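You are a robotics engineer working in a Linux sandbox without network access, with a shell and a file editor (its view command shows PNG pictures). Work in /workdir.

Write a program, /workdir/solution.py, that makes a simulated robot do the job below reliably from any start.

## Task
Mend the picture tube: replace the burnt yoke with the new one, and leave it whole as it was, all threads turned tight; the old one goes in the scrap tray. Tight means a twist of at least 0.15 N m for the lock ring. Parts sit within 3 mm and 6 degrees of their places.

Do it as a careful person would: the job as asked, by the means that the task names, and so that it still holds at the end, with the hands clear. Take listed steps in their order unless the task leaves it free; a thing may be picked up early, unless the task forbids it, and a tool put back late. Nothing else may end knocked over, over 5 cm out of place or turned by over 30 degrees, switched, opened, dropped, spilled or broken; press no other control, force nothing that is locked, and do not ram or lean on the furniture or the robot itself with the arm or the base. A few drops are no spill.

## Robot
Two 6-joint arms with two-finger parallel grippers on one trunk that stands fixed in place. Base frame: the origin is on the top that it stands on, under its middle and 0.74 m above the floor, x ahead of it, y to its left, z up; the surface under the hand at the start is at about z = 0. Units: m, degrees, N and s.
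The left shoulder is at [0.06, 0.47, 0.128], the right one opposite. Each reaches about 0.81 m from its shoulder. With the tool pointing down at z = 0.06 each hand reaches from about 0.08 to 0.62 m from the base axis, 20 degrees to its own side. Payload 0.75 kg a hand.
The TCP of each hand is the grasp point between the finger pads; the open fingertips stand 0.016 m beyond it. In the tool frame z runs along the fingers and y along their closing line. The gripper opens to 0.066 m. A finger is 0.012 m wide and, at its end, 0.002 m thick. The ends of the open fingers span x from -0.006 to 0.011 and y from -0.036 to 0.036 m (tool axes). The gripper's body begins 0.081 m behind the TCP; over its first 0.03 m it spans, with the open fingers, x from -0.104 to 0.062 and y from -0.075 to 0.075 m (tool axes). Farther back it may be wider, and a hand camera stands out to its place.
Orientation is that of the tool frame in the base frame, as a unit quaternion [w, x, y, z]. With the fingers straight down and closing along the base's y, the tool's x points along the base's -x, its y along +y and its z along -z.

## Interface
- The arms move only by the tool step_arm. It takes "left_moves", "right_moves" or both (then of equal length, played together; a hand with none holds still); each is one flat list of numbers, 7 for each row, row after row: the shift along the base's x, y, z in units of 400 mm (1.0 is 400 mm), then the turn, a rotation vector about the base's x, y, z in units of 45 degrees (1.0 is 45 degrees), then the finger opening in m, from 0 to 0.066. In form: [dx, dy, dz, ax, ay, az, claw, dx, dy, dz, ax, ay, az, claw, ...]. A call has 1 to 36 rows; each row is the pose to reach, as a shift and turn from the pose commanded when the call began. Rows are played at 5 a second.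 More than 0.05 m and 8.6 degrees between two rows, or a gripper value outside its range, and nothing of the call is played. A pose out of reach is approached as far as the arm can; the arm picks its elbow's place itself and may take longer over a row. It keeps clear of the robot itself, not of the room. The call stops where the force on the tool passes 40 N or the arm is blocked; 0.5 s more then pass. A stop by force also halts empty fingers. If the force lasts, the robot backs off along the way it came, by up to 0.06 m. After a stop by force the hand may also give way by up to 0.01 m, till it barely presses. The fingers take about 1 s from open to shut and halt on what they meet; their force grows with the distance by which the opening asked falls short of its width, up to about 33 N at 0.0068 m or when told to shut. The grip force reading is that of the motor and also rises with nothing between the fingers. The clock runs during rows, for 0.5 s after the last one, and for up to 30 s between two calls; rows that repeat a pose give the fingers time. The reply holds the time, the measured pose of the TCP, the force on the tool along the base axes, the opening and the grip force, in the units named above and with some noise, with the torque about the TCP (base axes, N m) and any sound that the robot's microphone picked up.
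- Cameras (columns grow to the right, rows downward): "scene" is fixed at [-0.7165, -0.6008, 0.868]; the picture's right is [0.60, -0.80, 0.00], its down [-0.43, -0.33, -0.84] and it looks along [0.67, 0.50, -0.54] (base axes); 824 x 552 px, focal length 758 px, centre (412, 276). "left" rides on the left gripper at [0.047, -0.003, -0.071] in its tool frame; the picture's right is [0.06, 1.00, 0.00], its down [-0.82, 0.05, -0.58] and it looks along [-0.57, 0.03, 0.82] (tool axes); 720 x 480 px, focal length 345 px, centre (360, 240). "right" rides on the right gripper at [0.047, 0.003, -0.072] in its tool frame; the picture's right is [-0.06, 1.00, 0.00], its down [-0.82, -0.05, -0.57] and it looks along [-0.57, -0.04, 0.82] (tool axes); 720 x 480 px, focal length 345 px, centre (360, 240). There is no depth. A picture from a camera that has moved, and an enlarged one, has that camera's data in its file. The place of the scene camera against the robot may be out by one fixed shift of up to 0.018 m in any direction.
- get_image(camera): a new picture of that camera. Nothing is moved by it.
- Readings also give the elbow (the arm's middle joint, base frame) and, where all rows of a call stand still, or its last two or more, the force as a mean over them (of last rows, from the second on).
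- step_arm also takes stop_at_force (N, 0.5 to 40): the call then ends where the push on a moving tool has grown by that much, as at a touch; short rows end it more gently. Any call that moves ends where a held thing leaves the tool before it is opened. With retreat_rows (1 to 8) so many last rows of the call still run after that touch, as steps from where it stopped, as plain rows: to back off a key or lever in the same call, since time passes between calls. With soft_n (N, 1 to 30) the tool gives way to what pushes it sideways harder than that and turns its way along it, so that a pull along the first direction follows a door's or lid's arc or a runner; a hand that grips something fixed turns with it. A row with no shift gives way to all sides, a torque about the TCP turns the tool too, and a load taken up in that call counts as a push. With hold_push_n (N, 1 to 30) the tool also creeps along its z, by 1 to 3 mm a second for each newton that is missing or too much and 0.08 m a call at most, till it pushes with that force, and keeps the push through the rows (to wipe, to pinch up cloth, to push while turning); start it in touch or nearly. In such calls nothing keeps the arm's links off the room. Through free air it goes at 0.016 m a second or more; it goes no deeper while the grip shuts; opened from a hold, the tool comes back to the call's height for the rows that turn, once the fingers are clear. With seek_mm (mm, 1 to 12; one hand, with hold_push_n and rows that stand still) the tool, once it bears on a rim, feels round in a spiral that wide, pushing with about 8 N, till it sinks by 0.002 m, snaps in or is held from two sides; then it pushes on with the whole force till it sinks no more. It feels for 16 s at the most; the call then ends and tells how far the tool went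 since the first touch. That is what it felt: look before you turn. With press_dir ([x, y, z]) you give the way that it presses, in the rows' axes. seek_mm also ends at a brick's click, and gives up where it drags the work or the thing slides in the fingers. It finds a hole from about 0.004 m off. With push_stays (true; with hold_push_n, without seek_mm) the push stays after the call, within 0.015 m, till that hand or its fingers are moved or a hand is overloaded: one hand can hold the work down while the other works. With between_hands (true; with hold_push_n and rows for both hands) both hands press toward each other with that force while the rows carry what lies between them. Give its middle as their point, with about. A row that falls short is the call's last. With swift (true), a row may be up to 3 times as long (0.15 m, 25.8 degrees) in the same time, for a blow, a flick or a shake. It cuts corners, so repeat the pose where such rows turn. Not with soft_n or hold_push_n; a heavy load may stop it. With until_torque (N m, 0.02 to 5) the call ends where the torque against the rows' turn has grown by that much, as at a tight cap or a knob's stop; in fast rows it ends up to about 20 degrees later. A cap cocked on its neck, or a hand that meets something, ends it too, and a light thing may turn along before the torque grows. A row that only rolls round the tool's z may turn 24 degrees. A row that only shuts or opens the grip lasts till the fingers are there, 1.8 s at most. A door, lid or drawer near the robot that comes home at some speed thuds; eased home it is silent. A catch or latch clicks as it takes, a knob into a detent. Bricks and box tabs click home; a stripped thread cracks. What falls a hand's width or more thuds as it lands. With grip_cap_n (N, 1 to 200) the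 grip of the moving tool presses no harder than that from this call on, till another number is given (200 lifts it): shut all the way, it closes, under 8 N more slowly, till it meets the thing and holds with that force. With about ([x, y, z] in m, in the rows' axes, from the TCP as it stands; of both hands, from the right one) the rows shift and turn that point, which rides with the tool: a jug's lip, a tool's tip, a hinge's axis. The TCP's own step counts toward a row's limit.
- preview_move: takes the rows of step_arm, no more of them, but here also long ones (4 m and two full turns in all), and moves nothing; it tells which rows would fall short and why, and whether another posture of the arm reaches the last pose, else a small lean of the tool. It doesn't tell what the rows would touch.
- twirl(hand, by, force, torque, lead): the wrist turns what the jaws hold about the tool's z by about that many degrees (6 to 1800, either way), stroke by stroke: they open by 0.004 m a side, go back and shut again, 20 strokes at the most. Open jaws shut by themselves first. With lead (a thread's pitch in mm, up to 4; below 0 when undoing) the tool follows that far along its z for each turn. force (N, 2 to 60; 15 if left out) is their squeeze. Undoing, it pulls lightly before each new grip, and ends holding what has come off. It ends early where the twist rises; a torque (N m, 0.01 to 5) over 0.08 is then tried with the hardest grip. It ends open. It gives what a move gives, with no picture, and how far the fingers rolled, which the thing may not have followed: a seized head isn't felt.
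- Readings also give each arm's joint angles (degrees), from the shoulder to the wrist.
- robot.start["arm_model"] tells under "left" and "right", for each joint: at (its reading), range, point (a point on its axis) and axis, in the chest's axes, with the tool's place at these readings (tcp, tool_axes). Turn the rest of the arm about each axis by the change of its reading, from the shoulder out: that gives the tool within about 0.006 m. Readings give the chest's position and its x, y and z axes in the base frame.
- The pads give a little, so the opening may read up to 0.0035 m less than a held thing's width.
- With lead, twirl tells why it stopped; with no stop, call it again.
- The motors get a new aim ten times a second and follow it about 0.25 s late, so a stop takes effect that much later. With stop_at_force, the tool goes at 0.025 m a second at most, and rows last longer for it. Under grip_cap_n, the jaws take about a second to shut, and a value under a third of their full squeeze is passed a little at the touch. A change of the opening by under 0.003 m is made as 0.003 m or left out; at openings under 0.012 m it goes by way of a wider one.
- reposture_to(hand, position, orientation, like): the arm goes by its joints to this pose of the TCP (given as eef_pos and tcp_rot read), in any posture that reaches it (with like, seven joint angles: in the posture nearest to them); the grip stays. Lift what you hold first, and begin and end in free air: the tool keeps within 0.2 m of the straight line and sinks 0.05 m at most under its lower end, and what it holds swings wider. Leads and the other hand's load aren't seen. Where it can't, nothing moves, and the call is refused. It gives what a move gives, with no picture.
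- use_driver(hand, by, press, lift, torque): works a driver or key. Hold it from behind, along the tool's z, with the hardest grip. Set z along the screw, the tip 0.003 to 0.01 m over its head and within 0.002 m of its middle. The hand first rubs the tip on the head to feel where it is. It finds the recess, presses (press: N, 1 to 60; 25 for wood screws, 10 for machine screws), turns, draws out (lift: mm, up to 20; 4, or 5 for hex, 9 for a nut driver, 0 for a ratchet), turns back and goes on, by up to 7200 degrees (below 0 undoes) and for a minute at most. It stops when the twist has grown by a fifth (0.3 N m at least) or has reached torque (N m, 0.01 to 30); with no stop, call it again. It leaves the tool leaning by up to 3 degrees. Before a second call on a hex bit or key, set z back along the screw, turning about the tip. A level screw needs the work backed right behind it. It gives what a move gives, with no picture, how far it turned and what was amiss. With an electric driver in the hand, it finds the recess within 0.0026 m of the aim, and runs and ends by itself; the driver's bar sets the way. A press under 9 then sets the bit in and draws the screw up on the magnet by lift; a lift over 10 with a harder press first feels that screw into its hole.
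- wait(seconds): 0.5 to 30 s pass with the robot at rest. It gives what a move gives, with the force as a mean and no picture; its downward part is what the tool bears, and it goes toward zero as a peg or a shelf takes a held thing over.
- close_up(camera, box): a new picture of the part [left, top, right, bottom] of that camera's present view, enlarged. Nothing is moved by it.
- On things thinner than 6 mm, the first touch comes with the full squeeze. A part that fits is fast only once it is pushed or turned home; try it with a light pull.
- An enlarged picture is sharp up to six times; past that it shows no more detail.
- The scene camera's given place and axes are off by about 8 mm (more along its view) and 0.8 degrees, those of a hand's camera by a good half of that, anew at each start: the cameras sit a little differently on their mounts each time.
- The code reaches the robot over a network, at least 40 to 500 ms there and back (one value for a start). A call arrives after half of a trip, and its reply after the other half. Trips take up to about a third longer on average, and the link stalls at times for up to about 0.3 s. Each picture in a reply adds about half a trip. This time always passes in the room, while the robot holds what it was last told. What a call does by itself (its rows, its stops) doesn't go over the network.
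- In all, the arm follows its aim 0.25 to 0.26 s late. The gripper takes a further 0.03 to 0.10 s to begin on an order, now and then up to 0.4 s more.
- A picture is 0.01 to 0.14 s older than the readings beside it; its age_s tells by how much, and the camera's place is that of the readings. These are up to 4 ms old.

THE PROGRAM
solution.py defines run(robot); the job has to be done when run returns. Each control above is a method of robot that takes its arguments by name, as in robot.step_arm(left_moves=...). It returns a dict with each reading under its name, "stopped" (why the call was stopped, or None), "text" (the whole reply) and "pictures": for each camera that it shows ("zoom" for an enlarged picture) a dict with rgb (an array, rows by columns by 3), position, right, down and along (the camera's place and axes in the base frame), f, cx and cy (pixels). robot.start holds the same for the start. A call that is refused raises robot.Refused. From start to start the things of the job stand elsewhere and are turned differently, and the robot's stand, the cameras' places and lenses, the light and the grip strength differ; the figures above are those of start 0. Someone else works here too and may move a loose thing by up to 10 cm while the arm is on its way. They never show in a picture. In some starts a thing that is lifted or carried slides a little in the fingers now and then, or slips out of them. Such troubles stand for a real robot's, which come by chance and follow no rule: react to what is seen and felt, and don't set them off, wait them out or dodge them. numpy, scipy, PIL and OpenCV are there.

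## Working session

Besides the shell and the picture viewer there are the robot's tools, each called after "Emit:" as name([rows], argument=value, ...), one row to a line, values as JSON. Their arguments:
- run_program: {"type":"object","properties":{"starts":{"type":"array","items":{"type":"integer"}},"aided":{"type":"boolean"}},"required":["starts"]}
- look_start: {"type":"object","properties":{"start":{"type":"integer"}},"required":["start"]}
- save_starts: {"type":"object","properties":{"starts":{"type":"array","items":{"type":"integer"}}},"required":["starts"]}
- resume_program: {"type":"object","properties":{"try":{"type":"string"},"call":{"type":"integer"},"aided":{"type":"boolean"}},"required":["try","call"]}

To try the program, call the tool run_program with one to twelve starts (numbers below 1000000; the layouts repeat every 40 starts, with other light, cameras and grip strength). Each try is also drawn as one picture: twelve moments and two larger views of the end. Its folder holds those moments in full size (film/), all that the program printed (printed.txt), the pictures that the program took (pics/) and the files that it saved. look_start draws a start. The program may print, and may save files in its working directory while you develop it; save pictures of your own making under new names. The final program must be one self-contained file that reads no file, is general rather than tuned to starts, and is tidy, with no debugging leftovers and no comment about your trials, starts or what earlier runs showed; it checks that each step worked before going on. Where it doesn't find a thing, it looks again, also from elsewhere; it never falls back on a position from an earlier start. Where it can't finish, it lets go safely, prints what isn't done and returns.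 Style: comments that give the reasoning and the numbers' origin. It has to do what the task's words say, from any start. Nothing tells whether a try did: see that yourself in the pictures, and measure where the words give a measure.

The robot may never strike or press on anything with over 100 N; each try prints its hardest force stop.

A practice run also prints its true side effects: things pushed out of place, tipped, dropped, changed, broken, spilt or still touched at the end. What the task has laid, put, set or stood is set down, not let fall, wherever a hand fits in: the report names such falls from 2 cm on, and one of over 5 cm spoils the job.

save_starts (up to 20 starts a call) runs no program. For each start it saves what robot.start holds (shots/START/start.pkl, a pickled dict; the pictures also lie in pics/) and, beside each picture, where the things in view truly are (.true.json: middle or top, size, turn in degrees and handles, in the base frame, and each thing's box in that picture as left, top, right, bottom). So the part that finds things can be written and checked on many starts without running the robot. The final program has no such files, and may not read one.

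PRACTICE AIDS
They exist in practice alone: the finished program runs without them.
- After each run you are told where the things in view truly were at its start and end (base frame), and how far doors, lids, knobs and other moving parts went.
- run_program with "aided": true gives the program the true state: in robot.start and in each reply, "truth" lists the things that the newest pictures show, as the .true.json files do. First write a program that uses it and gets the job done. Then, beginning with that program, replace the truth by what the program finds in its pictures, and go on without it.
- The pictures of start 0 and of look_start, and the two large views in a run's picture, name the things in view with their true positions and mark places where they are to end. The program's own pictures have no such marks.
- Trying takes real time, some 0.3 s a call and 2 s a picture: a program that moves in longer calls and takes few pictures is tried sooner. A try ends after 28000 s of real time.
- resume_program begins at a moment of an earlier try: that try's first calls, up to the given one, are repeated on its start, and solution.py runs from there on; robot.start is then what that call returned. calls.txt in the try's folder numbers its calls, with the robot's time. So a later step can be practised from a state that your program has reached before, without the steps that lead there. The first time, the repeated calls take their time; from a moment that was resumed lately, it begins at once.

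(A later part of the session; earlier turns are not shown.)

```bash
cd /workdir; ls; ls src my; wc -l src/*; ls runs | tail -30
```

```text
__pycache__
my
pics
runs
shots
solution.py
src
start0
my:
__pycache__
a.png
b.png
ba.py
ba0.py
ba1.py
build.sh
crop.py
ctx.sh
e1.py
e10.py
e2.py
e3.py
e4.py
e5.py
e6.py
e7.py
e8.py
e9.py
ed.py
ev.sh
f1.py
f2.py
f3.py
f4.py
final.py
final_out.py
fing.py
fing2.py
fing3.py
g1.py
g2.py
g3.py
g4.py
g5.py
g6.py
h1.py
h2.py
h3.py
h4.py
h5.py
i1.py
i2.py
i3.py
i4.py
i5.py
j1.py
j2.py
j3.py
j4.py
j5.py
j6.py
k1.py
k2.py
k3.py
k4.py
k5.py
k6.py
l1.py
l2.py
last.sh
lib0.py
lib1.py
m1.py
mont.py
names.py
nb.py
nb_old.py
p5_job_old.py
reg.py
reg_old.py
res0.py
resume.py
resume2.py
sheet0.png
sheet1.png
sheet2.png
sheet3.png
show.sh
src_020
src_021
src_024
src_025
src_026
src_030
src_032
sv1.pkl
sv1.py
sv2.py
sv3.py
sv4.pkl
sv4.py
vis.py

src:
dev.py
p0_head.py
p1_geom.py
p2_parts.py
p3_vis.py
p4_arm.py
p5_table.py
p6_job.py
x1.py
x2.py
x3.py
x4.py
x5.py
x6.py
x7.py
x8.py
    54 src/dev.py
    15 src/p0_head.py
   114 src/p1_geom.py
   110 src/p2_parts.py
   305 src/p3_vis.py
   410 src/p4_arm.py
   117 src/p5_table.py
   834 src/p6_job.py
    51 src/x1.py
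    22 src/x2.py
    54 src/x3.py
     6 src/x4.py
    25 src/x5.py
    60 src/x6.py
    19 src/x7.py
    30 src/x8.py
  2226 total
029_start3
030_start59
030_start60
030_start61
030_start63
030_start65
030_start68
030_start70
030_start73
030_start74
030_start76
030_start77
030_start79
031_start0
031_start1
031_start22
031_start36
031_start8
032_start42
032_start52
032_start55
032_start56
032_start58
032_start62
032_start66
032_start69
032_start71
032_start72
032_start75
032_start78
```

```bash
cd /workdir; cat src/p0_head* src/p1_geom* src/p2_parts* src/p4_arm*
```

```text
"""Mend the picture tube: take the stack off its neck, change the burnt yoke, and put everything back.

From the top down, the neck carries the neck board (a push fit), the lock ring (screwed on), the blue, green
and red magnet rings, and the yoke. The program works in this way:

1. Each arm looks round with its hand camera, finds the tube, and calibrates its joints on it, since the
   readings are some millimetres and degrees out. The same views give a map of the bare table.
2. `Job.step` then does whatever the state of the work asks for next: take the top part off and put it on bare
   table, fit the next part, or bring the burnt yoke to the scrap tray.
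3. Each part is found by fitting its outlines to the picture just before it is gripped. Grips are checked by
   the opening, seats by touch and by sight, the lock ring by its twist, and the board by its click.
4. A part that slips or is moved is looked for, stood up again if need be, and the work goes on.

Poses are 4 x 4 matrices in the base frame. Lengths are in m unless they are said to be in mm; angles are in degrees.
"""
import copy
from collections import namedtuple
from contextlib import suppress
from itertools import chain

import cv2
import numpy as np
from scipy.optimize import least_squares
from scipy.spatial import ConvexHull
from scipy.spatial.transform import Rotation

MM = 0.001
inv, norm = np.linalg.inv, np.linalg.norm


class Trouble(Exception):
    """The job cannot go on."""


class Mishap(Trouble):
    """A step went wrong in a way that a fresh look and a new try can mend."""


# ---------------------------------------------------------------- geometry

def turn(vector_deg):
    return Rotation.from_rotvec(vector_deg, degrees=True).as_matrix()


def turn_of(R):
    return Rotation.from_matrix(R).as_rotvec(degrees=True)


def frame(p=(0, 0, 0), R=np.eye(3)):
    T = np.eye(4)
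    T[:3, :3], T[:3, 3] = R, p
    return T


def upright(p=(0, 0, 0), yaw=0):
    return frame(p, turn([0, 0, yaw]))


def raised(T, mm):
    return frame([0, 0, mm * MM]) @ T


def about(point, R):
    return frame(point - R @ point, R)


def apply(T, points):
    return np.asarray(points) @ T[:3, :3].T + T[:3, 3]


def at_height(T, z):
    return frame([T[0, 3], T[1, 3], z], T[:3, :3])


def toward(deg):
    return np.array([np.cos(np.radians(deg)), np.sin(np.radians(deg)), 0])


def yaw_of(T):
    return np.degrees(np.arctan2(T[1, 0] - T[0, 1], T[0, 0] + T[1, 1]))


def tilt_of(T):
    return np.degrees(np.arccos(np.clip(T[2, 2], -1, 1)))


def wrap(deg, period=360):
    return (deg + period / 2) % period - period / 2


def gap(A, B):
    """Shift (m) and turn (degrees) that lead from pose B to pose A."""
    return np.r_[A[:3, 3] - B[:3, 3], turn_of(A[:3, :3] @ B[:3, :3].T)]


def straight(A, B, steps):
    """Poses that lead evenly from A to B, without A itself."""
    way = gap(B, A)
    return [frame(A[:3, 3] + share * way[:3], turn(share * way[3:]) @ A[:3, :3])
            for share in np.arange(1, steps + 1) / steps]


def disc(radius, z, sides=48):
    a = np.arange(sides) * 2 * np.pi / sides
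    return np.column_stack([radius * np.cos(a), radius * np.sin(a), np.full(sides, z)]) * MM


def drum(radius, z0, z1, top_radius=None, sides=48):
    return np.vstack([disc(radius, z0, sides), disc(top_radius or radius, z1, sides)])


def box(x0, x1, y0, y1, z0, z1):
    return np.array([[x, y, z] for x in (x0, x1) for y in (y0, y1) for z in (z0, z1)]) * MM


def screen_outline(a, b, power, z):
    """A superellipse, the shape of the tube's rim."""
    unit = disc(1, 0, 64)[:, :2] / MM
    unit /= np.sum(np.abs(unit) ** power, axis=1, keepdims=True) ** (1 / power)
    return np.column_stack([unit * [a, b], np.full(len(unit), z)]) * MM


def placed(model, T):
    return [(apply(T, points), tone) for points, tone in model]


def solids(model, T):
    return [apply(T, points) for points, _ in model]


# ---------------------------------------------------------------- the things

# A model is a list of convex solids from the bottom up, each with the tone that sets it off from what is
# behind it (None: it only hides things). Sizes are in mm, measured in pictures. Every part has its foot
# at z = 0 and sits on the tube unturned, the tabs along x and the yellow terminals toward -y.

class Part:
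    def __init__(self, name, model, seat, symmetry, cues, grips=(), marks=(), body=None, waists=(), patch=None):
        self.name, self.model, self.symmetry = name, model, symmetry
        self.seat = seat      # height of its foot on the tube
        self.cues = cues      # (tone, circle on the part, circle beside it), each circle as (radius, height)
        self.patch = patch or cues[:1]  # the cue that shows however it lies
        self.marks = marks    # the solids that tell how it is turned
        self.grips = grips    # (height of the fingertips, width there, headings of the hand), the best first
        self.body = body      # its model without the marks, good for a view from any side
        # For a grip from any side: (height, width, headings, mm off centre). The last serves if it is upside down.
        self.waists = waists
        points = np.vstack([p for p, _ in model]) / MM
        self.height, self.radius = points[:, 2].max(), norm(points[:, :2], axis=1).max()
        self.middle = np.array([0, 0, self.height / 2 * MM])


ANY_HEADING = range(0, 360, 15)
FLATS = range(15, 360, 30)


def magnet_ring(colour, seat):
    model = [(box(17, 24.8, -3.6, 3.6, 2.4, 5.5), colour), (box(-24.8, -17, -3.6, 3.6, 2.4, 5.5), colour),
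             (drum(18.9, 0, 8), colour)]
    return Part(colour + ' ring', model, seat, 180, [(colour, (15, 8), (29, 4))], [(3.5, 37, (0, 180))], marks=(0, 1),
                body=model[2:], waists=[(4, 37, ANY_HEADING, 0)])


def yoke(name, base, flange, cues, plastic, winding):
    # The terminal block's top is its only face that shows yellow from every side.
    model = [base, (box(-9.8, 9.8, -25.2, -20.4, 20, 34.9), None), (box(-9.8, 9.8, -25.2, -20.4, 34.9, 35), 'yellow'),
             (drum(21.5, 35.2, 38), flange[0]), (disc(15, 44), flange[1]), (disc(10.85, 44), 'black')]
    body = [(drum(28, 0, 4.5), plastic), (np.vstack([drum(27.6, 4.5, 9, 26), disc(20.6, 15)]), winding),
            (drum(20.6, 15, 35.2), winding), (drum(21.5, 35.2, 38), plastic), (drum(15, 38, 44), plastic)]
    # By the flange, clear of the terminal block, or else by the collar, which leaves less room for error in height.
    grips = [(31, 43, [*range(60, 121, 15), *range(240, 301, 15)]), (40, 30, ANY_HEADING)]
    return Part(name, model, 85, 360, cues, grips, marks=(2,), body=body,
                waists=[(36, 43, ANY_HEADING, 0), (2, 56, ANY_HEADING, 0)], patch=[(winding, (10, 22), (42, 22))])


BURNT_YOKE = yoke('burnt yoke', (drum(28, 0, 5), 'dark'), ('dark wood', 'light'),
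                  [('dark', (17, 38), (42, 10))], 'dark', 'dark')
NEW_YOKE = yoke('new yoke', (drum(27.6, 5, 33, 16), 'copper'), ('light', 'bright'),
                [('copper', (24, 8), (38, 0)), ('black', (6, 44), (15, 44))], 'bright white', 'copper black')
RINGS = [magnet_ring('red', 129), magnet_ring('green', 137), magnet_ring('blue', 145)]
# The lock ring is pale and glossy: lighter than the table in one place and darker in the next.
PRISM = [(disc(11, 0, 12), 'bright dim'), (drum(17.5, 0, 12, sides=12), 'bright dim grey'),
         (disc(11, 12, 12), 'bright dim')]
LOCK_RING = Part('lock ring', PRISM[1:], 153, 30, [('grey', (14, 12), (27, 6))], [(4.5, 33.5, FLATS)],
                 body=PRISM, waists=[(6, 33.5, FLATS, 0)])
PLATE = (box(-23, 23, -23, 23, 11.4, 13), 'green')
TERMINAL = (box(-5.8, 5.8, -21.9, -16.3, 13, 16.2), 'yellow')
HEAT_SINK_TOP = (box(-13, 13, -11, 15, 23.9, 24), 'light')
BOARD = Part('neck board', [(drum(13, 0, 11), None), PLATE, TERMINAL, HEAT_SINK_TOP], 174, 360,
             [('green', (20, 13), (37, 13)), ('green', (20, 13), (6, 24))], [(15.5, 27, (90, 270))], marks=(2,),
             body=[(drum(13, 0, 11.4), 'white'), PLATE, (box(-15, 15, -15, 15, 13, 23.8), None), HEAT_SINK_TOP],
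             # It has no rest between upside down and a tilt of 46 degrees. Held near one edge, it tips that far.
             waists=[(12.2, 46, range(0, 360, 90), 0), (12.2, 46, range(0, 360, 90), 15)])
TRAY = Part('scrap tray', [(box(-64.3, 64.3, -57.6, 57.6, 0, 30), 'red')], None, 180, [('red', (45, 15), (95, 15))])
TRAY_FLOOR = 4
TRAY_SHELL = ([box(-64.3, 64.3, -57.6, 57.6, 0, TRAY_FLOOR)]
              + [box(60 * side, 64.3 * side, -57.6, 57.6, 0, 30) for side in (-1, 1)]
              + [box(-64.3, 64.3, 53 * side, 57.6 * side, 0, 30) for side in (-1, 1)])

STAND = ([(box(-100, 100, -85.2, 85.2, 0, 10), 'wood')]
         + [(apply(upright([75 * x * MM, 61 * y * MM, 0], 45 * x * y), box(-12, 12, -7, 7, 10, 40)), None)
            for x in (-1, 1) for y in (-1, 1)]
         + [(np.vstack([screen_outline(71.25, 56.2, 5.26, 42), disc(30, 85)]), 'dark')])
NECK_TOP = 184


def neck_above(z):
    """The glass from this height up, with the pin base and its key."""
    return [(np.vstack([drum(10.4, z, 169.6), disc(8, 174)]), None),
            (np.vstack([drum(6.85, 174, 181.7), disc(4.5, NECK_TOP)]), 'black'),
            (box(-1.8, 1.8, -8.5, -6, 174, 180.6), 'white')]


def tube_model(parts, unsure=None):
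    """The tube with these parts on it. A part that may not sit right only hides things."""
    model = STAND + [(points, None if part is unsure else tone)
                     for part in parts for points, tone in placed(part.model, raised(np.eye(4), part.seat))]
    return model if BOARD in parts else model + neck_above(max([85] + [p.seat + p.height for p in parts]))


def lowest(part, T):
    return np.vstack(solids(part.body, T))[:, 2].min()


def resting(part, T):
    """A part turned as in pose T, with its middle over the origin and its lowest point at z = 0."""
    return frame([*-apply(T, part.middle)[:2], -lowest(part, T)]) @ T


def turned_over(part, T):
    return T @ about(part.middle, turn([180, 0, 0]))


REVERSIBLE = [*RINGS, LOCK_RING]  # they look the same upside down
OLD_STACK = [BURNT_YOKE, *RINGS, LOCK_RING, BOARD]
NEW_STACK = [NEW_YOKE, *RINGS, LOCK_RING, BOARD]
TUBE = Part('picture tube', tube_model(OLD_STACK), None, 360,
            [('dark', (45, 55), (135, 0)), ('wood', (84, 10), (135, 0))],
            marks=[k for k, (_, tone) in enumerate(tube_model(OLD_STACK)) if tone == 'yellow'])


# ---------------------------------------------------------------- the arms

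DOWN = frame(R=np.diag([-1.0, 1.0, -1.0]))  # the tool with its fingers straight down, the camera looking along x
TIPS = 16                                   # mm by which the fingertips stand beyond the TCP
WIDE_OPEN = 0.066
TRAVEL_Z = 0.34                             # a yoke hanging from the fingers then clears the 0.27 m high leaflet
FARTHEST = 0.555                            # from the shoulder, for a hand that points straight down and carries a part
BACKMOST = -0.11                            # the hand goes no farther back: that part of the room is not looked at
JOINTS = [0, 1, 3, 4, 5, 6]                 # the third of the seven listed joints does not move

# A finger, in mm from its inner face in the tool frame: the tip that stands out in the hand's picture,
# the part that adjoins it, and a generous hull of the whole.
FINGER_TIP = [[8.15, 0, 15.8], [8.15, 1.5, 15.8], [-1.8, 0, 15.8], [14.2, 15.1, -14.55], [-12.6, 2.9, -14.55]]
FINGER_ROOT = [[14.2, 15.1, -14.55], [-12.6, 2.9, -14.55], [12.2, 13, -11.5], [-11.6, 2.9, -11.5],
               [-12.6, 2.9, -25], [14.2, 15.1, -25]]
FINGER = [[8.2, 0, 16], [8.2, 2, 16], [-1.8, 0, 16], [17, 22, -30], [-22, 4, -45], [20, 3, -30],
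          [20, 40, -50], [-20, 30, -50]]


def both_fingers(shape, opening):
    return [(np.array(shape) * MM + [0, opening / 2, 0]) * [1, side, 1] for side in (-1, 1)]


def hand(p, heading):
    """The tool pointing down at p. The heading is the way that its camera looks."""
    return upright(p, heading) @ DOWN


def heading_of(T):
    return yaw_of(T @ DOWN)


def leaning(deg):
    """The tool pointing down, but leaning about the fingers' closing line. Above 0 its camera's side is the lower."""
    return DOWN @ frame(R=turn([0, -deg, 0]))


def lean_of(T):
    return tilt_of(T @ DOWN)


def drawn_back(T, mm):
    return T @ frame([0, 0, -mm * MM])


class Arm:
    """One arm. Poses given to it and told by it are true ones: the readings corrected by `calibrate`."""

    def __init__(self, robot, side):
        self.robot, self.side = robot, side
        model = robot.start['arm_model'][side]
        chest = frame(robot.start['chest position'], np.transpose(robot.start['chest axes']))
        self.points = apply(chest, np.array(model['point'])[JOINTS])
        axes = np.array(model['axis'])[JOINTS] @ chest[:3, :3].T
        self.axes = axes / norm(axes, axis=1, keepdims=True)
        self.zero = np.array(model['at'])[JOINTS]
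        self.tool = chest @ frame(model['tcp'], Rotation.from_matrix(np.transpose(model['tool_axes'])).as_matrix())
        # Of the upper arm, the forearm and the hand.
        self.lengths = norm(np.diff([*self.points[[1, 2, 4]], self.tool[:3, 3]], axis=0), axis=1)
        self.offsets, self.shift, self.wobble = np.zeros(6), np.zeros(3), np.eye(4)
        # Friction and weight keep a joint this many degrees behind its aim, when it has moved up or down.
        # These are measured at half reach; `follow` learns them anew all the time.
        self.lag_up = np.array([0.1, -0.1, 0.0, 0.3, 0.45, 0.2])
        self.lag_down = np.array([-0.2, -1.8, -0.8, -0.1, -0.25, -0.3])
        self.read(robot.start)
        self.aim, self.aim_known, self.claw = self.tcp, False, WIDE_OPEN  # what was last commanded
        picture = robot.start['pictures'][side]
        axes = np.column_stack([picture['right'], picture['down'], picture['along']])
        self.mount = inv(self.tcp) @ frame(picture['position'], Rotation.from_matrix(axes).as_matrix())
        self.tube = None                   # the tube's pose as this arm has it
        self.load, self.held = None, DOWN  # the part in the fingers, and its pose in the tool frame
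        self.width = 0                     # the opening with which they took it
        self.balked = False                # it has touched something on its way down to the table

    def read(self, reply):
        w, x, y, z = reply[self.side + '_tcp_rot']
        self.tcp = frame(reply[self.side + '_eef_pos'], Rotation.from_quat([x, y, z, w]).as_matrix())
        # The pose is read more finely than the joint angles are.
        self.joints = self.inverse(self.tcp, np.array(reply[self.side + '_joint angles'])[JOINTS], steps=2)
        self.force = np.array(reply[self.side + '_force'])
        self.torque = np.array(reply[self.side + '_torque'])
        self.opening = reply[self.side + '_gripper_width']
        self.stopped, self.text = reply['stopped'], reply['text']

    # -------- kinematics

< truncated lines 328-382 >
...roll, clockwise as seen from above, for a tool that points down."""
        return wrap(self.polar(T[:3, 3])[1] - heading_of(T))

    @property
    def roll(self):
        # The left arm counts its turns about the vertical the other way.
        return (self.joints[5] + self.offsets[5]) * np.sign(self.axes[0, 2])

    def elbow_and_wrist(self, T):
        upper, fore, tool = self.lengths
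        wrist = apply(T, [0, 0, -tool])
        way, span = wrist - self.shoulder, norm(wrist - self.shoulder)
        along = (upper ** 2 - fore ** 2 + span ** 2) / (2 * span)
        across = np.cross(way, toward(self.polar(wrist)[1] + 90)) * np.sqrt(max(upper ** 2 - along ** 2, 0))
        return self.shoulder + (way * along + across) / span, wrist

    def reaches(self, T):
        """Within the limits of `ceiling`, and without the wrist going straight or flipping over.

        The wrist rolls 175 degrees each way. Its offset may take 8 of these, and a sideways lean twice its own angle.
        """
        elbow, wrist = self.elbow_and_wrist(T)
        forearm = (wrist - elbow) / norm(wrist - elbow)
        radius, direction = self.polar(wrist)
        return (radius > 0.1 and T[0, 3] > BACKMOST and norm(wrist - self.shoulder) < 0.989 * self.lengths[:2].sum()
                and 25 < np.degrees(np.arccos(forearm @ T[:3, 2])) < 119.5
                and np.cross(forearm, T[:3, 2]) @ toward(direction + 90) > 0
                and abs(self.roll_for(T)) + 2 * max(lean_of(T) - 8, 0) < 166)

    def aloft(self, T):
        """The pose above T in which to travel. Beyond 0.5 m the ceiling is too low for that."""
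        radius, direction = self.polar(T[:3, 3])
        radius = min(radius, 0.5)
        return hand(self.around(radius, direction, min(TRAVEL_Z, self.ceiling(radius))), heading_of(T))

    # -------- moving

    def call(self, control, **arguments):
        try:
            self.read(getattr(self.robot, control)(**arguments))
        except self.robot.Refused as refusal:
            raise Mishap(f'a move was refused ({refusal})')

    def take_aim(self):
        """Rows count from the commanded pose, which no reading tells: command a known one.

        The robot changes that pose by itself at a stop, and wherever it holds the arm clear of its own body.
        """
        self.aim, self.aim_known = self.tcp, True
        x, y, z, w = Rotation.from_matrix(self.aim[:3, :3]).as_quat().tolist()
        with suppress(Mishap):  # refused close to the body; then the measured pose is the best guess
            self.call('reposture_to', hand=self.side, position=self.aim[:3, 3].tolist(), orientation=[w, x, y, z],
                      like=np.insert(self.joints, 2, 0).tolist())

    def play(self, aims, **options):
        """Send commanded poses as rows, in as many calls as it takes, until done or stopped."""
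        for first in range(0, len(aims), 36):
            rows = [np.r_[gap(T, self.aim) / [0.4, 0.4, 0.4, 45, 45, 45], self.claw] for T in aims[first:first + 36]]
            self.call('step_arm', **{self.side + '_moves': np.ravel(rows).tolist()}, **options)
            self.aim = self.tcp if self.stopped else aims[first + len(rows) - 1]
            self.aim_known &= not self.stopped
            if self.load and ('left the tool' in self.text or not self.holds()):
                raise Mishap(f'the {self.load.name} slipped out of the fingers')
            if self.stopped:
                return

    def follow(self, postures, learn=True):
        """Lead the joints through these postures, each aimed ahead by what friction holds it back."""
        if not self.aim_known:
            self.take_aim()
        lag = self.inverse(self.aim, self.joints) - self.joints
        aims, way, mark = [], np.zeros(6), self.joints
        for joints in postures:
            moving = np.abs(joints - mark) > 0.07  # less than this is the readings' noise
            way = np.where(moving, np.sign(joints - mark), way)
            mark = np.where(moving, joints, mark)
            lag = np.select([way > 0, way < 0], [self.lag_up, self.lag_down], lag)
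            aims.append(self.forward(joints + lag)[0])
        self.play(aims + aims[-1:])
        if self.stopped:
            raise Mishap(f'the {self.side} arm was stopped ({self.stopped})')
        miss = postures[-1] - self.joints
        log('      follow', len(postures), way.astype(int), 'miss', miss, 'lag', lag, 'F', self.force) if VERBOSE else 0  #DEV
        if np.abs(miss).max() > 7:
            # Far more than friction explains: the arm has held back, to keep clear of the trunk.
            self.aim_known = False
            raise Mishap(f'the {self.side} arm did not get through')
        if learn:
            self.lag_up = np.clip(self.lag_up + 0.55 * miss * (way > 0), -1.5, 2)
            self.lag_down = np.clip(self.lag_down + 0.55 * miss * (way < 0), -3.5, 0.8)

    def relax(self):
        """Stop pressing: with each joint in the middle of its friction, the arm stays put when the fingers open."""
        if not self.aim_known:
            self.take_aim()
        self.play([self.forward(self.joints + (self.lag_up + self.lag_down) / 2)[0]] * 2)

    def line(self, T, step_mm=10, learn=True):
        """Move in a straight line, by step_mm a row. Learn nothing of friction while touching things."""
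        way = gap(T, self.pose)
        postures = [self.joints]
        for between in straight(self.pose, T, max(2, int(max(norm(way[:3]) / (step_mm * MM), norm(way[3:]) / 5)) + 1)):
            postures.append(self.joints_at(between, postures[-1]))
        self.follow(postures[1:], learn)

    def route(self, T, floor, lowest_z, bend):
        """Tool poses that lead from above here to above T, as low as `floor` allows, and what speaks against them.

        Without a bend the way is straight. With one it leads round the shoulder, and makes the change of
        reach late (above 1) or early (below 1).
        """
        (r0, a0), (r1, a1) = self.polar(self.pose[:3, 3]), self.polar(T[:3, 3])
        shares = np.linspace(0, 1, 60)
        if bend:
            radii, directions = r0 + (r1 - r0) * shares ** bend, a0 + (a1 - a0) * shares
        else:
            places = np.linspace(self.pose[:3, 3], T[:3, 3], len(shares))
            radii, directions = np.transpose([self.polar(p) for p in places])
            if radii.min() < min(r0, r1, 0.19) - MM or np.abs(np.diff(directions)).max() > 90:
                return None, np.inf
        radii = np.minimum(radii, FARTHEST)  # a leaning hand gets farther, but only at the ends of the way
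        # The wrist never rolls the way across its end.
        rolls = np.linspace(self.roll + wrap(self.roll_for(self.pose) - self.roll), self.roll_for(T), len(shares))
        poses = [hand(self.around(r, a, 0), a - roll) for r, a, roll in zip(radii, directions, rolls)]
        needs = np.array([max(floor(P), min(self.pose[2, 3], T[2, 3])) for P in poses])
        limits = np.minimum([self.ceiling(radius) for radius in radii], TRAVEL_Z)
        too_low = np.clip(needs - limits, 0, 0.1).sum()
        needs = np.clip(needs, lowest_z, TRAVEL_Z)
        cost = too_low + needs.mean() + 0.015 * (bend not in (0, 1))
        needs[[0, -1]] = np.maximum(needs[[0, -1]], [self.pose[2, 3], T[2, 3]])
        # Climb and sink by no more than 3 to 1. A degree of roll counts as a millimetre.
        along = np.cumsum([0] + [norm(gap(B, A) * [1, 1, 1, MM, MM, MM]) for A, B in zip(poses, poses[1:])])
        heights = np.minimum(np.max(needs - 3 * np.abs(along - along[:, None]), axis=1), limits)
        return [at_height(P, z) for P, z in zip(poses, heights)], cost

    def travel(self, T, floor, lowest_z):
        """Go to T: straight up, across, and straight down. `floor` tells how high the tool must be in each pose."""
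        if not self.reaches(T):
            raise Mishap(f'the {self.side} arm does not reach the place')
        self.take_aim()
        across = min((self.route(T, floor, lowest_z, bend) for bend in (1, 0, 0.4, 2.5)), key=lambda route: route[1])[0]
        path = [self.joints]
        for P in straight(self.pose, across[0], 8) + across[1:] + straight(across[-1], T, 8):
            path.append(self.joints_at(P, path[-1]))
        path = np.array(path)
        poses = [self.forward(joints)[0] for joints in path]
        steps = np.array([gap(B, A) for A, B in zip(poses, poses[1:])])
        # 22 mm and 5.5 degrees a row leave room for the lag within step_arm's limits of 50 mm and 8.6 degrees.
        turns = np.maximum(norm(steps[:, 3:], axis=1), np.abs(np.diff(path[:, 5])) / 2)
        rows = np.r_[0, np.cumsum(np.maximum(norm(steps[:, :3], axis=1) / 0.022, turns / 5.5) + 1e-6)]
        at = np.linspace(0, rows[-1], int(rows[-1]) + 3)[1:]
        self.follow(np.column_stack([np.interp(at, rows, joint) for joint in path.T]))

    def settle(self, T, within_mm=1.0):
        """Correct the last millimetres, in free air."""
        for _ in range(6):
            if self.force[2] > 12:  # friction alone reads as up to 5 N
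                raise Mishap(f'the {self.side} hand has met something')
            miss = gap(T, self.pose)
            if norm(miss[:3] * [1, 1, 0.6]) < within_mm * MM and norm(miss[3:]) < within_mm:
                break
            self.line(T, 4)
        log('    settle', _, mmdeg(gap(T, self.pose)))  #DEV

    def feel(self, T, step_mm):
        """Go up or down to T in short steps, until something holds the tool back. Tells how many mm are left.

        The soft arm presses with only some 4 N for each millimetre that it stays behind. Friction alone
        reads as up to 5 N on the way down and 9 N on the way up. It may also stall a step or two, till
        its lag is learnt.
        """
        way = np.sign(T[2, 3] - self.pose[2, 3])
        lags, stalls = (self.lag_up, self.lag_down), 0
        while True:
            left = way * (T[2, 3] - self.pose[2, 3]) / MM
            step = min(step_mm, left)
            self.line(raised(T, way * (step - left)), 3)
            now = way * (T[2, 3] - self.pose[2, 3]) / MM
            log('     feel %.1f->%.1f' % (left, now), mmdeg(gap(T, self.pose))[[0, 1, 3, 4, 5]], 'F', self.force) if VERBOSE else 0  #DEV
            stalls = stalls + 1 if left - now < 0.35 * step else 0
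            if now < 1 or stalls > 2 or (left - now < 0.7 * step and -way * self.force[2] > (14 if way > 0 else 8)):
                log('    feel ends %.1f' % now, mmdeg(gap(T, self.pose))[[0, 1, 3, 4, 5]], 'F', self.force)  #DEV
                self.lag_up, self.lag_down = lags  # what a touch has taught is not friction
                return now

    def spin(self, deg, row_deg=20, **options):
        """Roll the wrist, anticlockwise as seen from above. A call's rows cannot tell more than half a turn."""
        while abs(deg) > 0.1:
            now = np.clip(deg, -150, 150)
            angles = np.linspace(0, -now, int(np.ceil(abs(now) / row_deg)) + 1)[1:]
            self.play([self.aim @ upright(yaw=angle) for angle in angles], **options)
            if self.stopped:
                return
            deg -= now

    def grip(self, opening):
        self.claw, self.load = float(opening), None
        self.play([self.aim] * 3)

    def holds(self):
        """Is the load still held as it was taken? The pads give by 3.5 mm at most."""
        return self.opening > self.width - 4 * MM

    def is_empty(self):
        """No part is thinner than 8 mm."""
        return self.opening < 3 * MM

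    def pause(self):
        self.call('wait', seconds=1)

    def heard_a_click(self):
        return any(sound in self.text for sound in ('snap', 'click'))

    # -------- seeing

    def look(self):
        view = View(self.robot.get_image(camera=self.side)['pictures'][self.side])
        view.joints, view.opening = self.joints, self.opening
        return self.place(view)

    def place(self, view):
        """Give a view its pose by what is now known of the arm."""
        tool = self.pose_at(view.joints)
        view.pose = tool @ self.wobble @ self.mount
        view.cover = [apply(tool, finger) for finger in both_fingers(FINGER, view.opening)]
        return view

    def find_fingers(self, views):
        """Correct the camera's place on the hand, which may be 15 mm out, by the fingers' outlines."""
        # Each pixel's brightest value in these views shows the dark fingers on a light ground. Lifting the
        # darkest values wipes out the edges within the fingers.
        view = copy.copy(views[0])
        view.rgb, view.cover = np.max([view.rgb for view in views], axis=0), []
        view.rgb = np.maximum(view.rgb, 0.3 * np.percentile(view.rgb, 75))
        model = [(p, 'dark') for p in both_fingers(FINGER_TIP, view.opening)]
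        model += [(p, None) for p in both_fingers(FINGER_ROOT, view.opening)]
        steps = np.array([-12, -4, 4, 12]) * MM
        best = best_of(Match(view, model, self.pose_at(view.joints) @ frame([x, y, z]), 8, 0.4, (35, 25, 15, 8, 4, 2.5))
                       for x in steps for y in steps for z in steps)
        log('fingers %.2f' % best.share, best.hits, mmdeg(gap(inv(best.pose) @ best.view.pose, self.mount)))  #DEV
        if best.share < 0.8:
            raise Trouble(f'the {self.side} camera does not show the fingers')
        self.mount = inv(best.pose) @ best.view.pose

    def calibrate(self, matches):
        """Find the joints' offsets and the tube's pose from matches of the tube, which stands upright at z = 0."""
        # What is to be expected: joint offsets (degrees), a shift (m), a turn of the camera about the
        # fingertips (degrees), and the error of the tube's place (m) and turn (degrees).
        spread = np.r_[1.5, 0.6, 0.6, 3, 3, 3, [6 * MM] * 3, [0.3] * 3, 0.05, 0.05, 10]
        guess = matches[0].pose

        def misses(x):
            self.offsets, self.shift, wobble, (dx, dy, yaw) = np.split(x * spread, [6, 9, 12])
            self.wobble = about(np.array([0, 0, TIPS * MM]), turn(wobble))
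            self.tube = upright([guess[0, 3] + dx, guess[1, 3] + dy, 0], yaw_of(guess) + yaw)
            pixels = [match.misses(self.tube, self.pose_at(match.view.joints) @ self.wobble @ self.mount)
                      for match in matches]
            return np.r_[np.concatenate(pixels) / 2, x]  # an edge is trusted to 2 pixels

        left = misses(least_squares(misses, np.zeros(len(spread)), loss='soft_l1').x)
        log('calibrate', len(matches), self.offsets, self.shift * 1e3, self.tube[:3, 3] * 1e3, '%.1f' % yaw_of(self.tube), 'px %.2f' % (2 * np.median(np.abs(left))))  #DEV
        return 2 * np.median(np.abs(left))

    def agree_on(self, tube):
        """Shift and turn this arm's frame so that it has the tube where the other arm has it."""
        tool = tube @ inv(self.tube) @ self.pose
        self.offsets[0] += wrap(yaw_of(tube) - yaw_of(self.tube)) * np.sign(self.axes[0, 2])
        self.shift, self.tube = self.shift + tool[:3, 3] - self.pose[:3, 3], tube
```

```bash
cd /workdir; sed -n 85,150p src/p4_arm.py; cat src/p5_table.py
```

```text
        self.stopped, self.text = reply['stopped'], reply['text']

    # -------- kinematics

    def forward(self, joints):
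        """The tool's pose as the readings have it, and its change per degree of each joint."""
        T, axes, points = np.eye(4), [], []
        for point, axis, R in zip(self.points, self.axes, turn(self.axes * (joints - self.zero)[:, None])):
            axes.append(T[:3, :3] @ axis)
            points.append(apply(T, point))
            T = T @ about(point, R)
        T = T @ self.tool
        return T, np.hstack([np.radians(np.cross(axes, T[:3, 3] - points)), axes]).T

    def inverse(self, T, joints, steps=25):
        for _ in range(steps):
            now, J = self.forward(joints)
            step = np.linalg.lstsq(J, gap(T, now), rcond=1e-5)[0]
            joints = joints + step / max(1, np.abs(step[:5]).max() / 15)
            if np.abs(step).max() < 1e-3:
                break
        return joints

    def pose_at(self, joints):
        return frame(self.shift) @ self.forward(joints + self.offsets)[0]

    def joints_at(self, T, near):
        return self.inverse(frame(-self.shift) @ T, near + self.offsets) - self.offsets

    @property
    def pose(self):
        return self.pose_at(self.joints)

    @property
    def shoulder(self):
        return self.points[1] + self.shift

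    def polar(self, p):
        """Distance and direction of a place from the shoulder."""
        dx, dy = p[:2] - self.shoulder[:2]
        return np.hypot(dx, dy), np.degrees(np.arctan2(dy, dx))

    def around(self, radius, direction, z):
        return np.r_[(self.shoulder + radius * toward(direction))[:2], z]

    def ceiling(self, radius):
        """How high the tool can point down at this distance.

        The elbow stays bent by 18 degrees, and the forearm rises by 29 degrees at most, which keeps
        the wrist 7 degrees from its end.
        """
        upper, fore, tool = self.lengths
        out, up, _ = fore * toward(29)
        by_elbow = np.sqrt(max((np.cos(np.radians(9)) * (upper + fore)) ** 2 - radius ** 2, 0))
        by_wrist = up + np.sqrt(max(upper ** 2 - (radius - out) ** 2, 0))
        return self.shoulder[2] + min(by_elbow, by_wrist) - tool

    def roll_for(self, T):
        """The wrist's roll, clockwise as seen from above, for a tool that points down."""
        return wrap(self.polar(T[:3, 3])[1] - heading_of(T))

    @property
    def roll(self):
        # The left arm counts its turns about the vertical the other way.
        return (self.joints[5] + self.offsets[5]) * np.sign(self.axes[0, 2])



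# ---------------------------------------------------------------- the table

CELL = 4 * MM
TALLEST = 0.27  # the leaflet's height, which is taken for anything unknown

# The trunk and its post, and the base of an arm about its shoulder's axis.
TRUNK = [drum(50, 0, 100), drum(45, 0, 1000) - [0.03, 0, 0]]
ARM_BASE = [drum(100, 0, 30), drum(80, 0, 220)]  # with the 20 mm by which the robot holds the hand off


def hand_points(opening):
    """Points on the hand's underside, in the tool frame: the fingers, the camera, and the body with its bracket."""
    camera = [[80, y, -55] for y in (-25, 0, 25)]
    body = [[x, y, -81] for x in np.linspace(-120, 62, 8) for y in np.linspace(-75, 75, 7)]
    return np.vstack(both_fingers(FINGER_TIP + FINGER, opening) + [np.array(camera + body) * MM])


OPEN_HAND = hand_points(WIDE_OPEN)


def clears_table(T):
    """With the tool at T, are the corner of its body and its camera above the table?"""
    return apply(T, np.array([[-104, 0, -81], [80, 0, -55]]) * MM)[:, 2].min() > 0


def arm_points(arm, T):
    """Points under the open hand, the wrist and the forearm, with the tool at T."""
    elbow, wrist = arm.elbow_and_wrist(T)
    spine = np.vstack([np.linspace(apply(T, [0, 0, -0.15]), wrist, 2), np.linspace(wrist, elbow, 8)[1:6]])
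    return np.vstack([apply(T, OPEN_HAND), np.reshape(spine[:, None] + disc(35, -40, 6), (-1, 3))])


def grown(tops, mm):
    """A relief in which everything is so much wider and higher."""
    size = 2 * round(mm * MM / CELL) + 1
    tops = cv2.dilate(tops, cv2.getStructuringElement(cv2.MORPH_ELLIPSE, (size, size)))
    return tops + (tops > 0) * mm * MM


class Table:
    """A map of where the table has been seen bare."""

    def __init__(self):
        self.origin = np.array([-0.2, -0.9])
        ij = np.moveaxis(np.indices((250, 450)), 0, -1)
        self.cells = np.dstack([self.origin + ij * CELL, np.zeros(ij.shape[:2])])
        self.votes = np.zeros(ij.shape[:2])  # views that show a cell bare, less those that show it covered

    def index(self, points):
        ij = np.round((points[..., :2] - self.origin) / CELL).astype(np.int32)
        return np.clip(ij, 0, np.array(self.votes.shape) - 1)

    def at(self, values, points):
        ij = self.index(points)
        return values[ij[..., 0], ij[..., 1]]

    def room(self, taken=False):
        """For each cell, the distance to the nearest that is taken or not known to be bare. Specks do not count."""
        bare = cv2.medianBlur((self.votes > 0).astype(np.uint8), 3) * np.logical_not(taken)
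        return cv2.distanceTransform(bare, cv2.DIST_L2, 5) * CELL

    def add(self, view, tube):
        """Count a view's votes. What is known to be bare, and the strip round the stand, show it the table's colour."""
        strip = apply(tube, np.vstack([screen_outline(100 + mm, 85 + mm, 8, 0) for mm in (12, 24)]))
        mask = bare_table(view, np.vstack([strip, self.cells[::3, ::3][self.room()[::3, ::3] > 0.02]]))
        if mask.any():
            pixels = view.project(self.cells)
            seen = view.inside(pixels) & (view.pick(view.silhouette(view.cover, 4), pixels) == 0)
            seen &= norm(self.cells - view.pose[:3, 3], axis=-1) < 0.7
            self.votes += np.where(view.pick(mask, pixels), 1, -1) * seen

    def near(self, place, mm):
        return norm(self.cells[..., :2] - place[:2], axis=-1) < mm * MM

    def relief(self, things):
        """For each cell, the height of the highest of these convex solids over it."""
        tops = np.zeros(self.votes.shape)
        for points in things:
            under = np.zeros(tops.shape, np.uint8)
            cv2.fillConvexPoly(under, cv2.convexHull(self.index(points)[:, ::-1].astype(np.int32)), 1)
            faces = ConvexHull(np.vstack([points, points * [1, 1, 0] - [0, 0, MM]]), qhull_options='QJ').equations
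            faces = faces[faces[:, 2] > 0.3]
            planes = -(self.cells[under > 0] @ faces[:, :3].T + faces[:, 3]) / faces[:, 2]
            tops[under > 0] = np.maximum(tops[under > 0], np.min(planes, axis=1, initial=points[:, 2].max()))
        return tops


class Surroundings:
    """What the hand has to keep clear of: the known solids, and whatever else is not bare table."""

    def __init__(self, table, things):
        self.table = table
        tops = table.relief(things)
        self.room = table.room(tops > 0)
        self.known = {mm: grown(tops, mm) for mm in (0, 6, 12, 20)}
        # The map shows a thing larger than it is, by the table that it hides and its shadow.
        self.unknown = TALLEST * ((table.room() == 0) & (grown(tops, 30) == 0))
        self.all = np.maximum(self.known[20], grown(self.unknown, 8))

    def floor(self, T, points):
        """How high the tool must be near pose T for these points, given in its frame, to pass over everything."""
        points = apply(T, points)
        return T[2, 3] + np.max(self.table.at(self.all, points) - points[:, 2])

    def hides(self, eye, place):
        sight = np.linspace(eye, place + [0, 0, 0.02], 30)
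        return np.any(self.table.at(self.known[0], sight) > sight[:, 2])

    def crowding(self, points):
        """How hemmed in these points are: 0 with room all round, about 1 with 6 mm to spare, over 8 if they touch."""
        inside = {mm: self.table.at(tops, points) > np.maximum(points[:, 2], 0) for mm, tops in self.known.items()}
        near = sum(weight * inside[mm].any() for mm, weight in ((0, 8), (6, 1), (12, 0.4), (20, 0.1)))
        # Most unknown things are low, so they matter most under the lowest points.
        unknown = np.average(self.table.at(self.unknown, points) > 0, weights=1 / (np.abs(points[:, 2]) + 0.02))
        return near + 0.2 * inside[0].sum() + 3.5 * unknown
```

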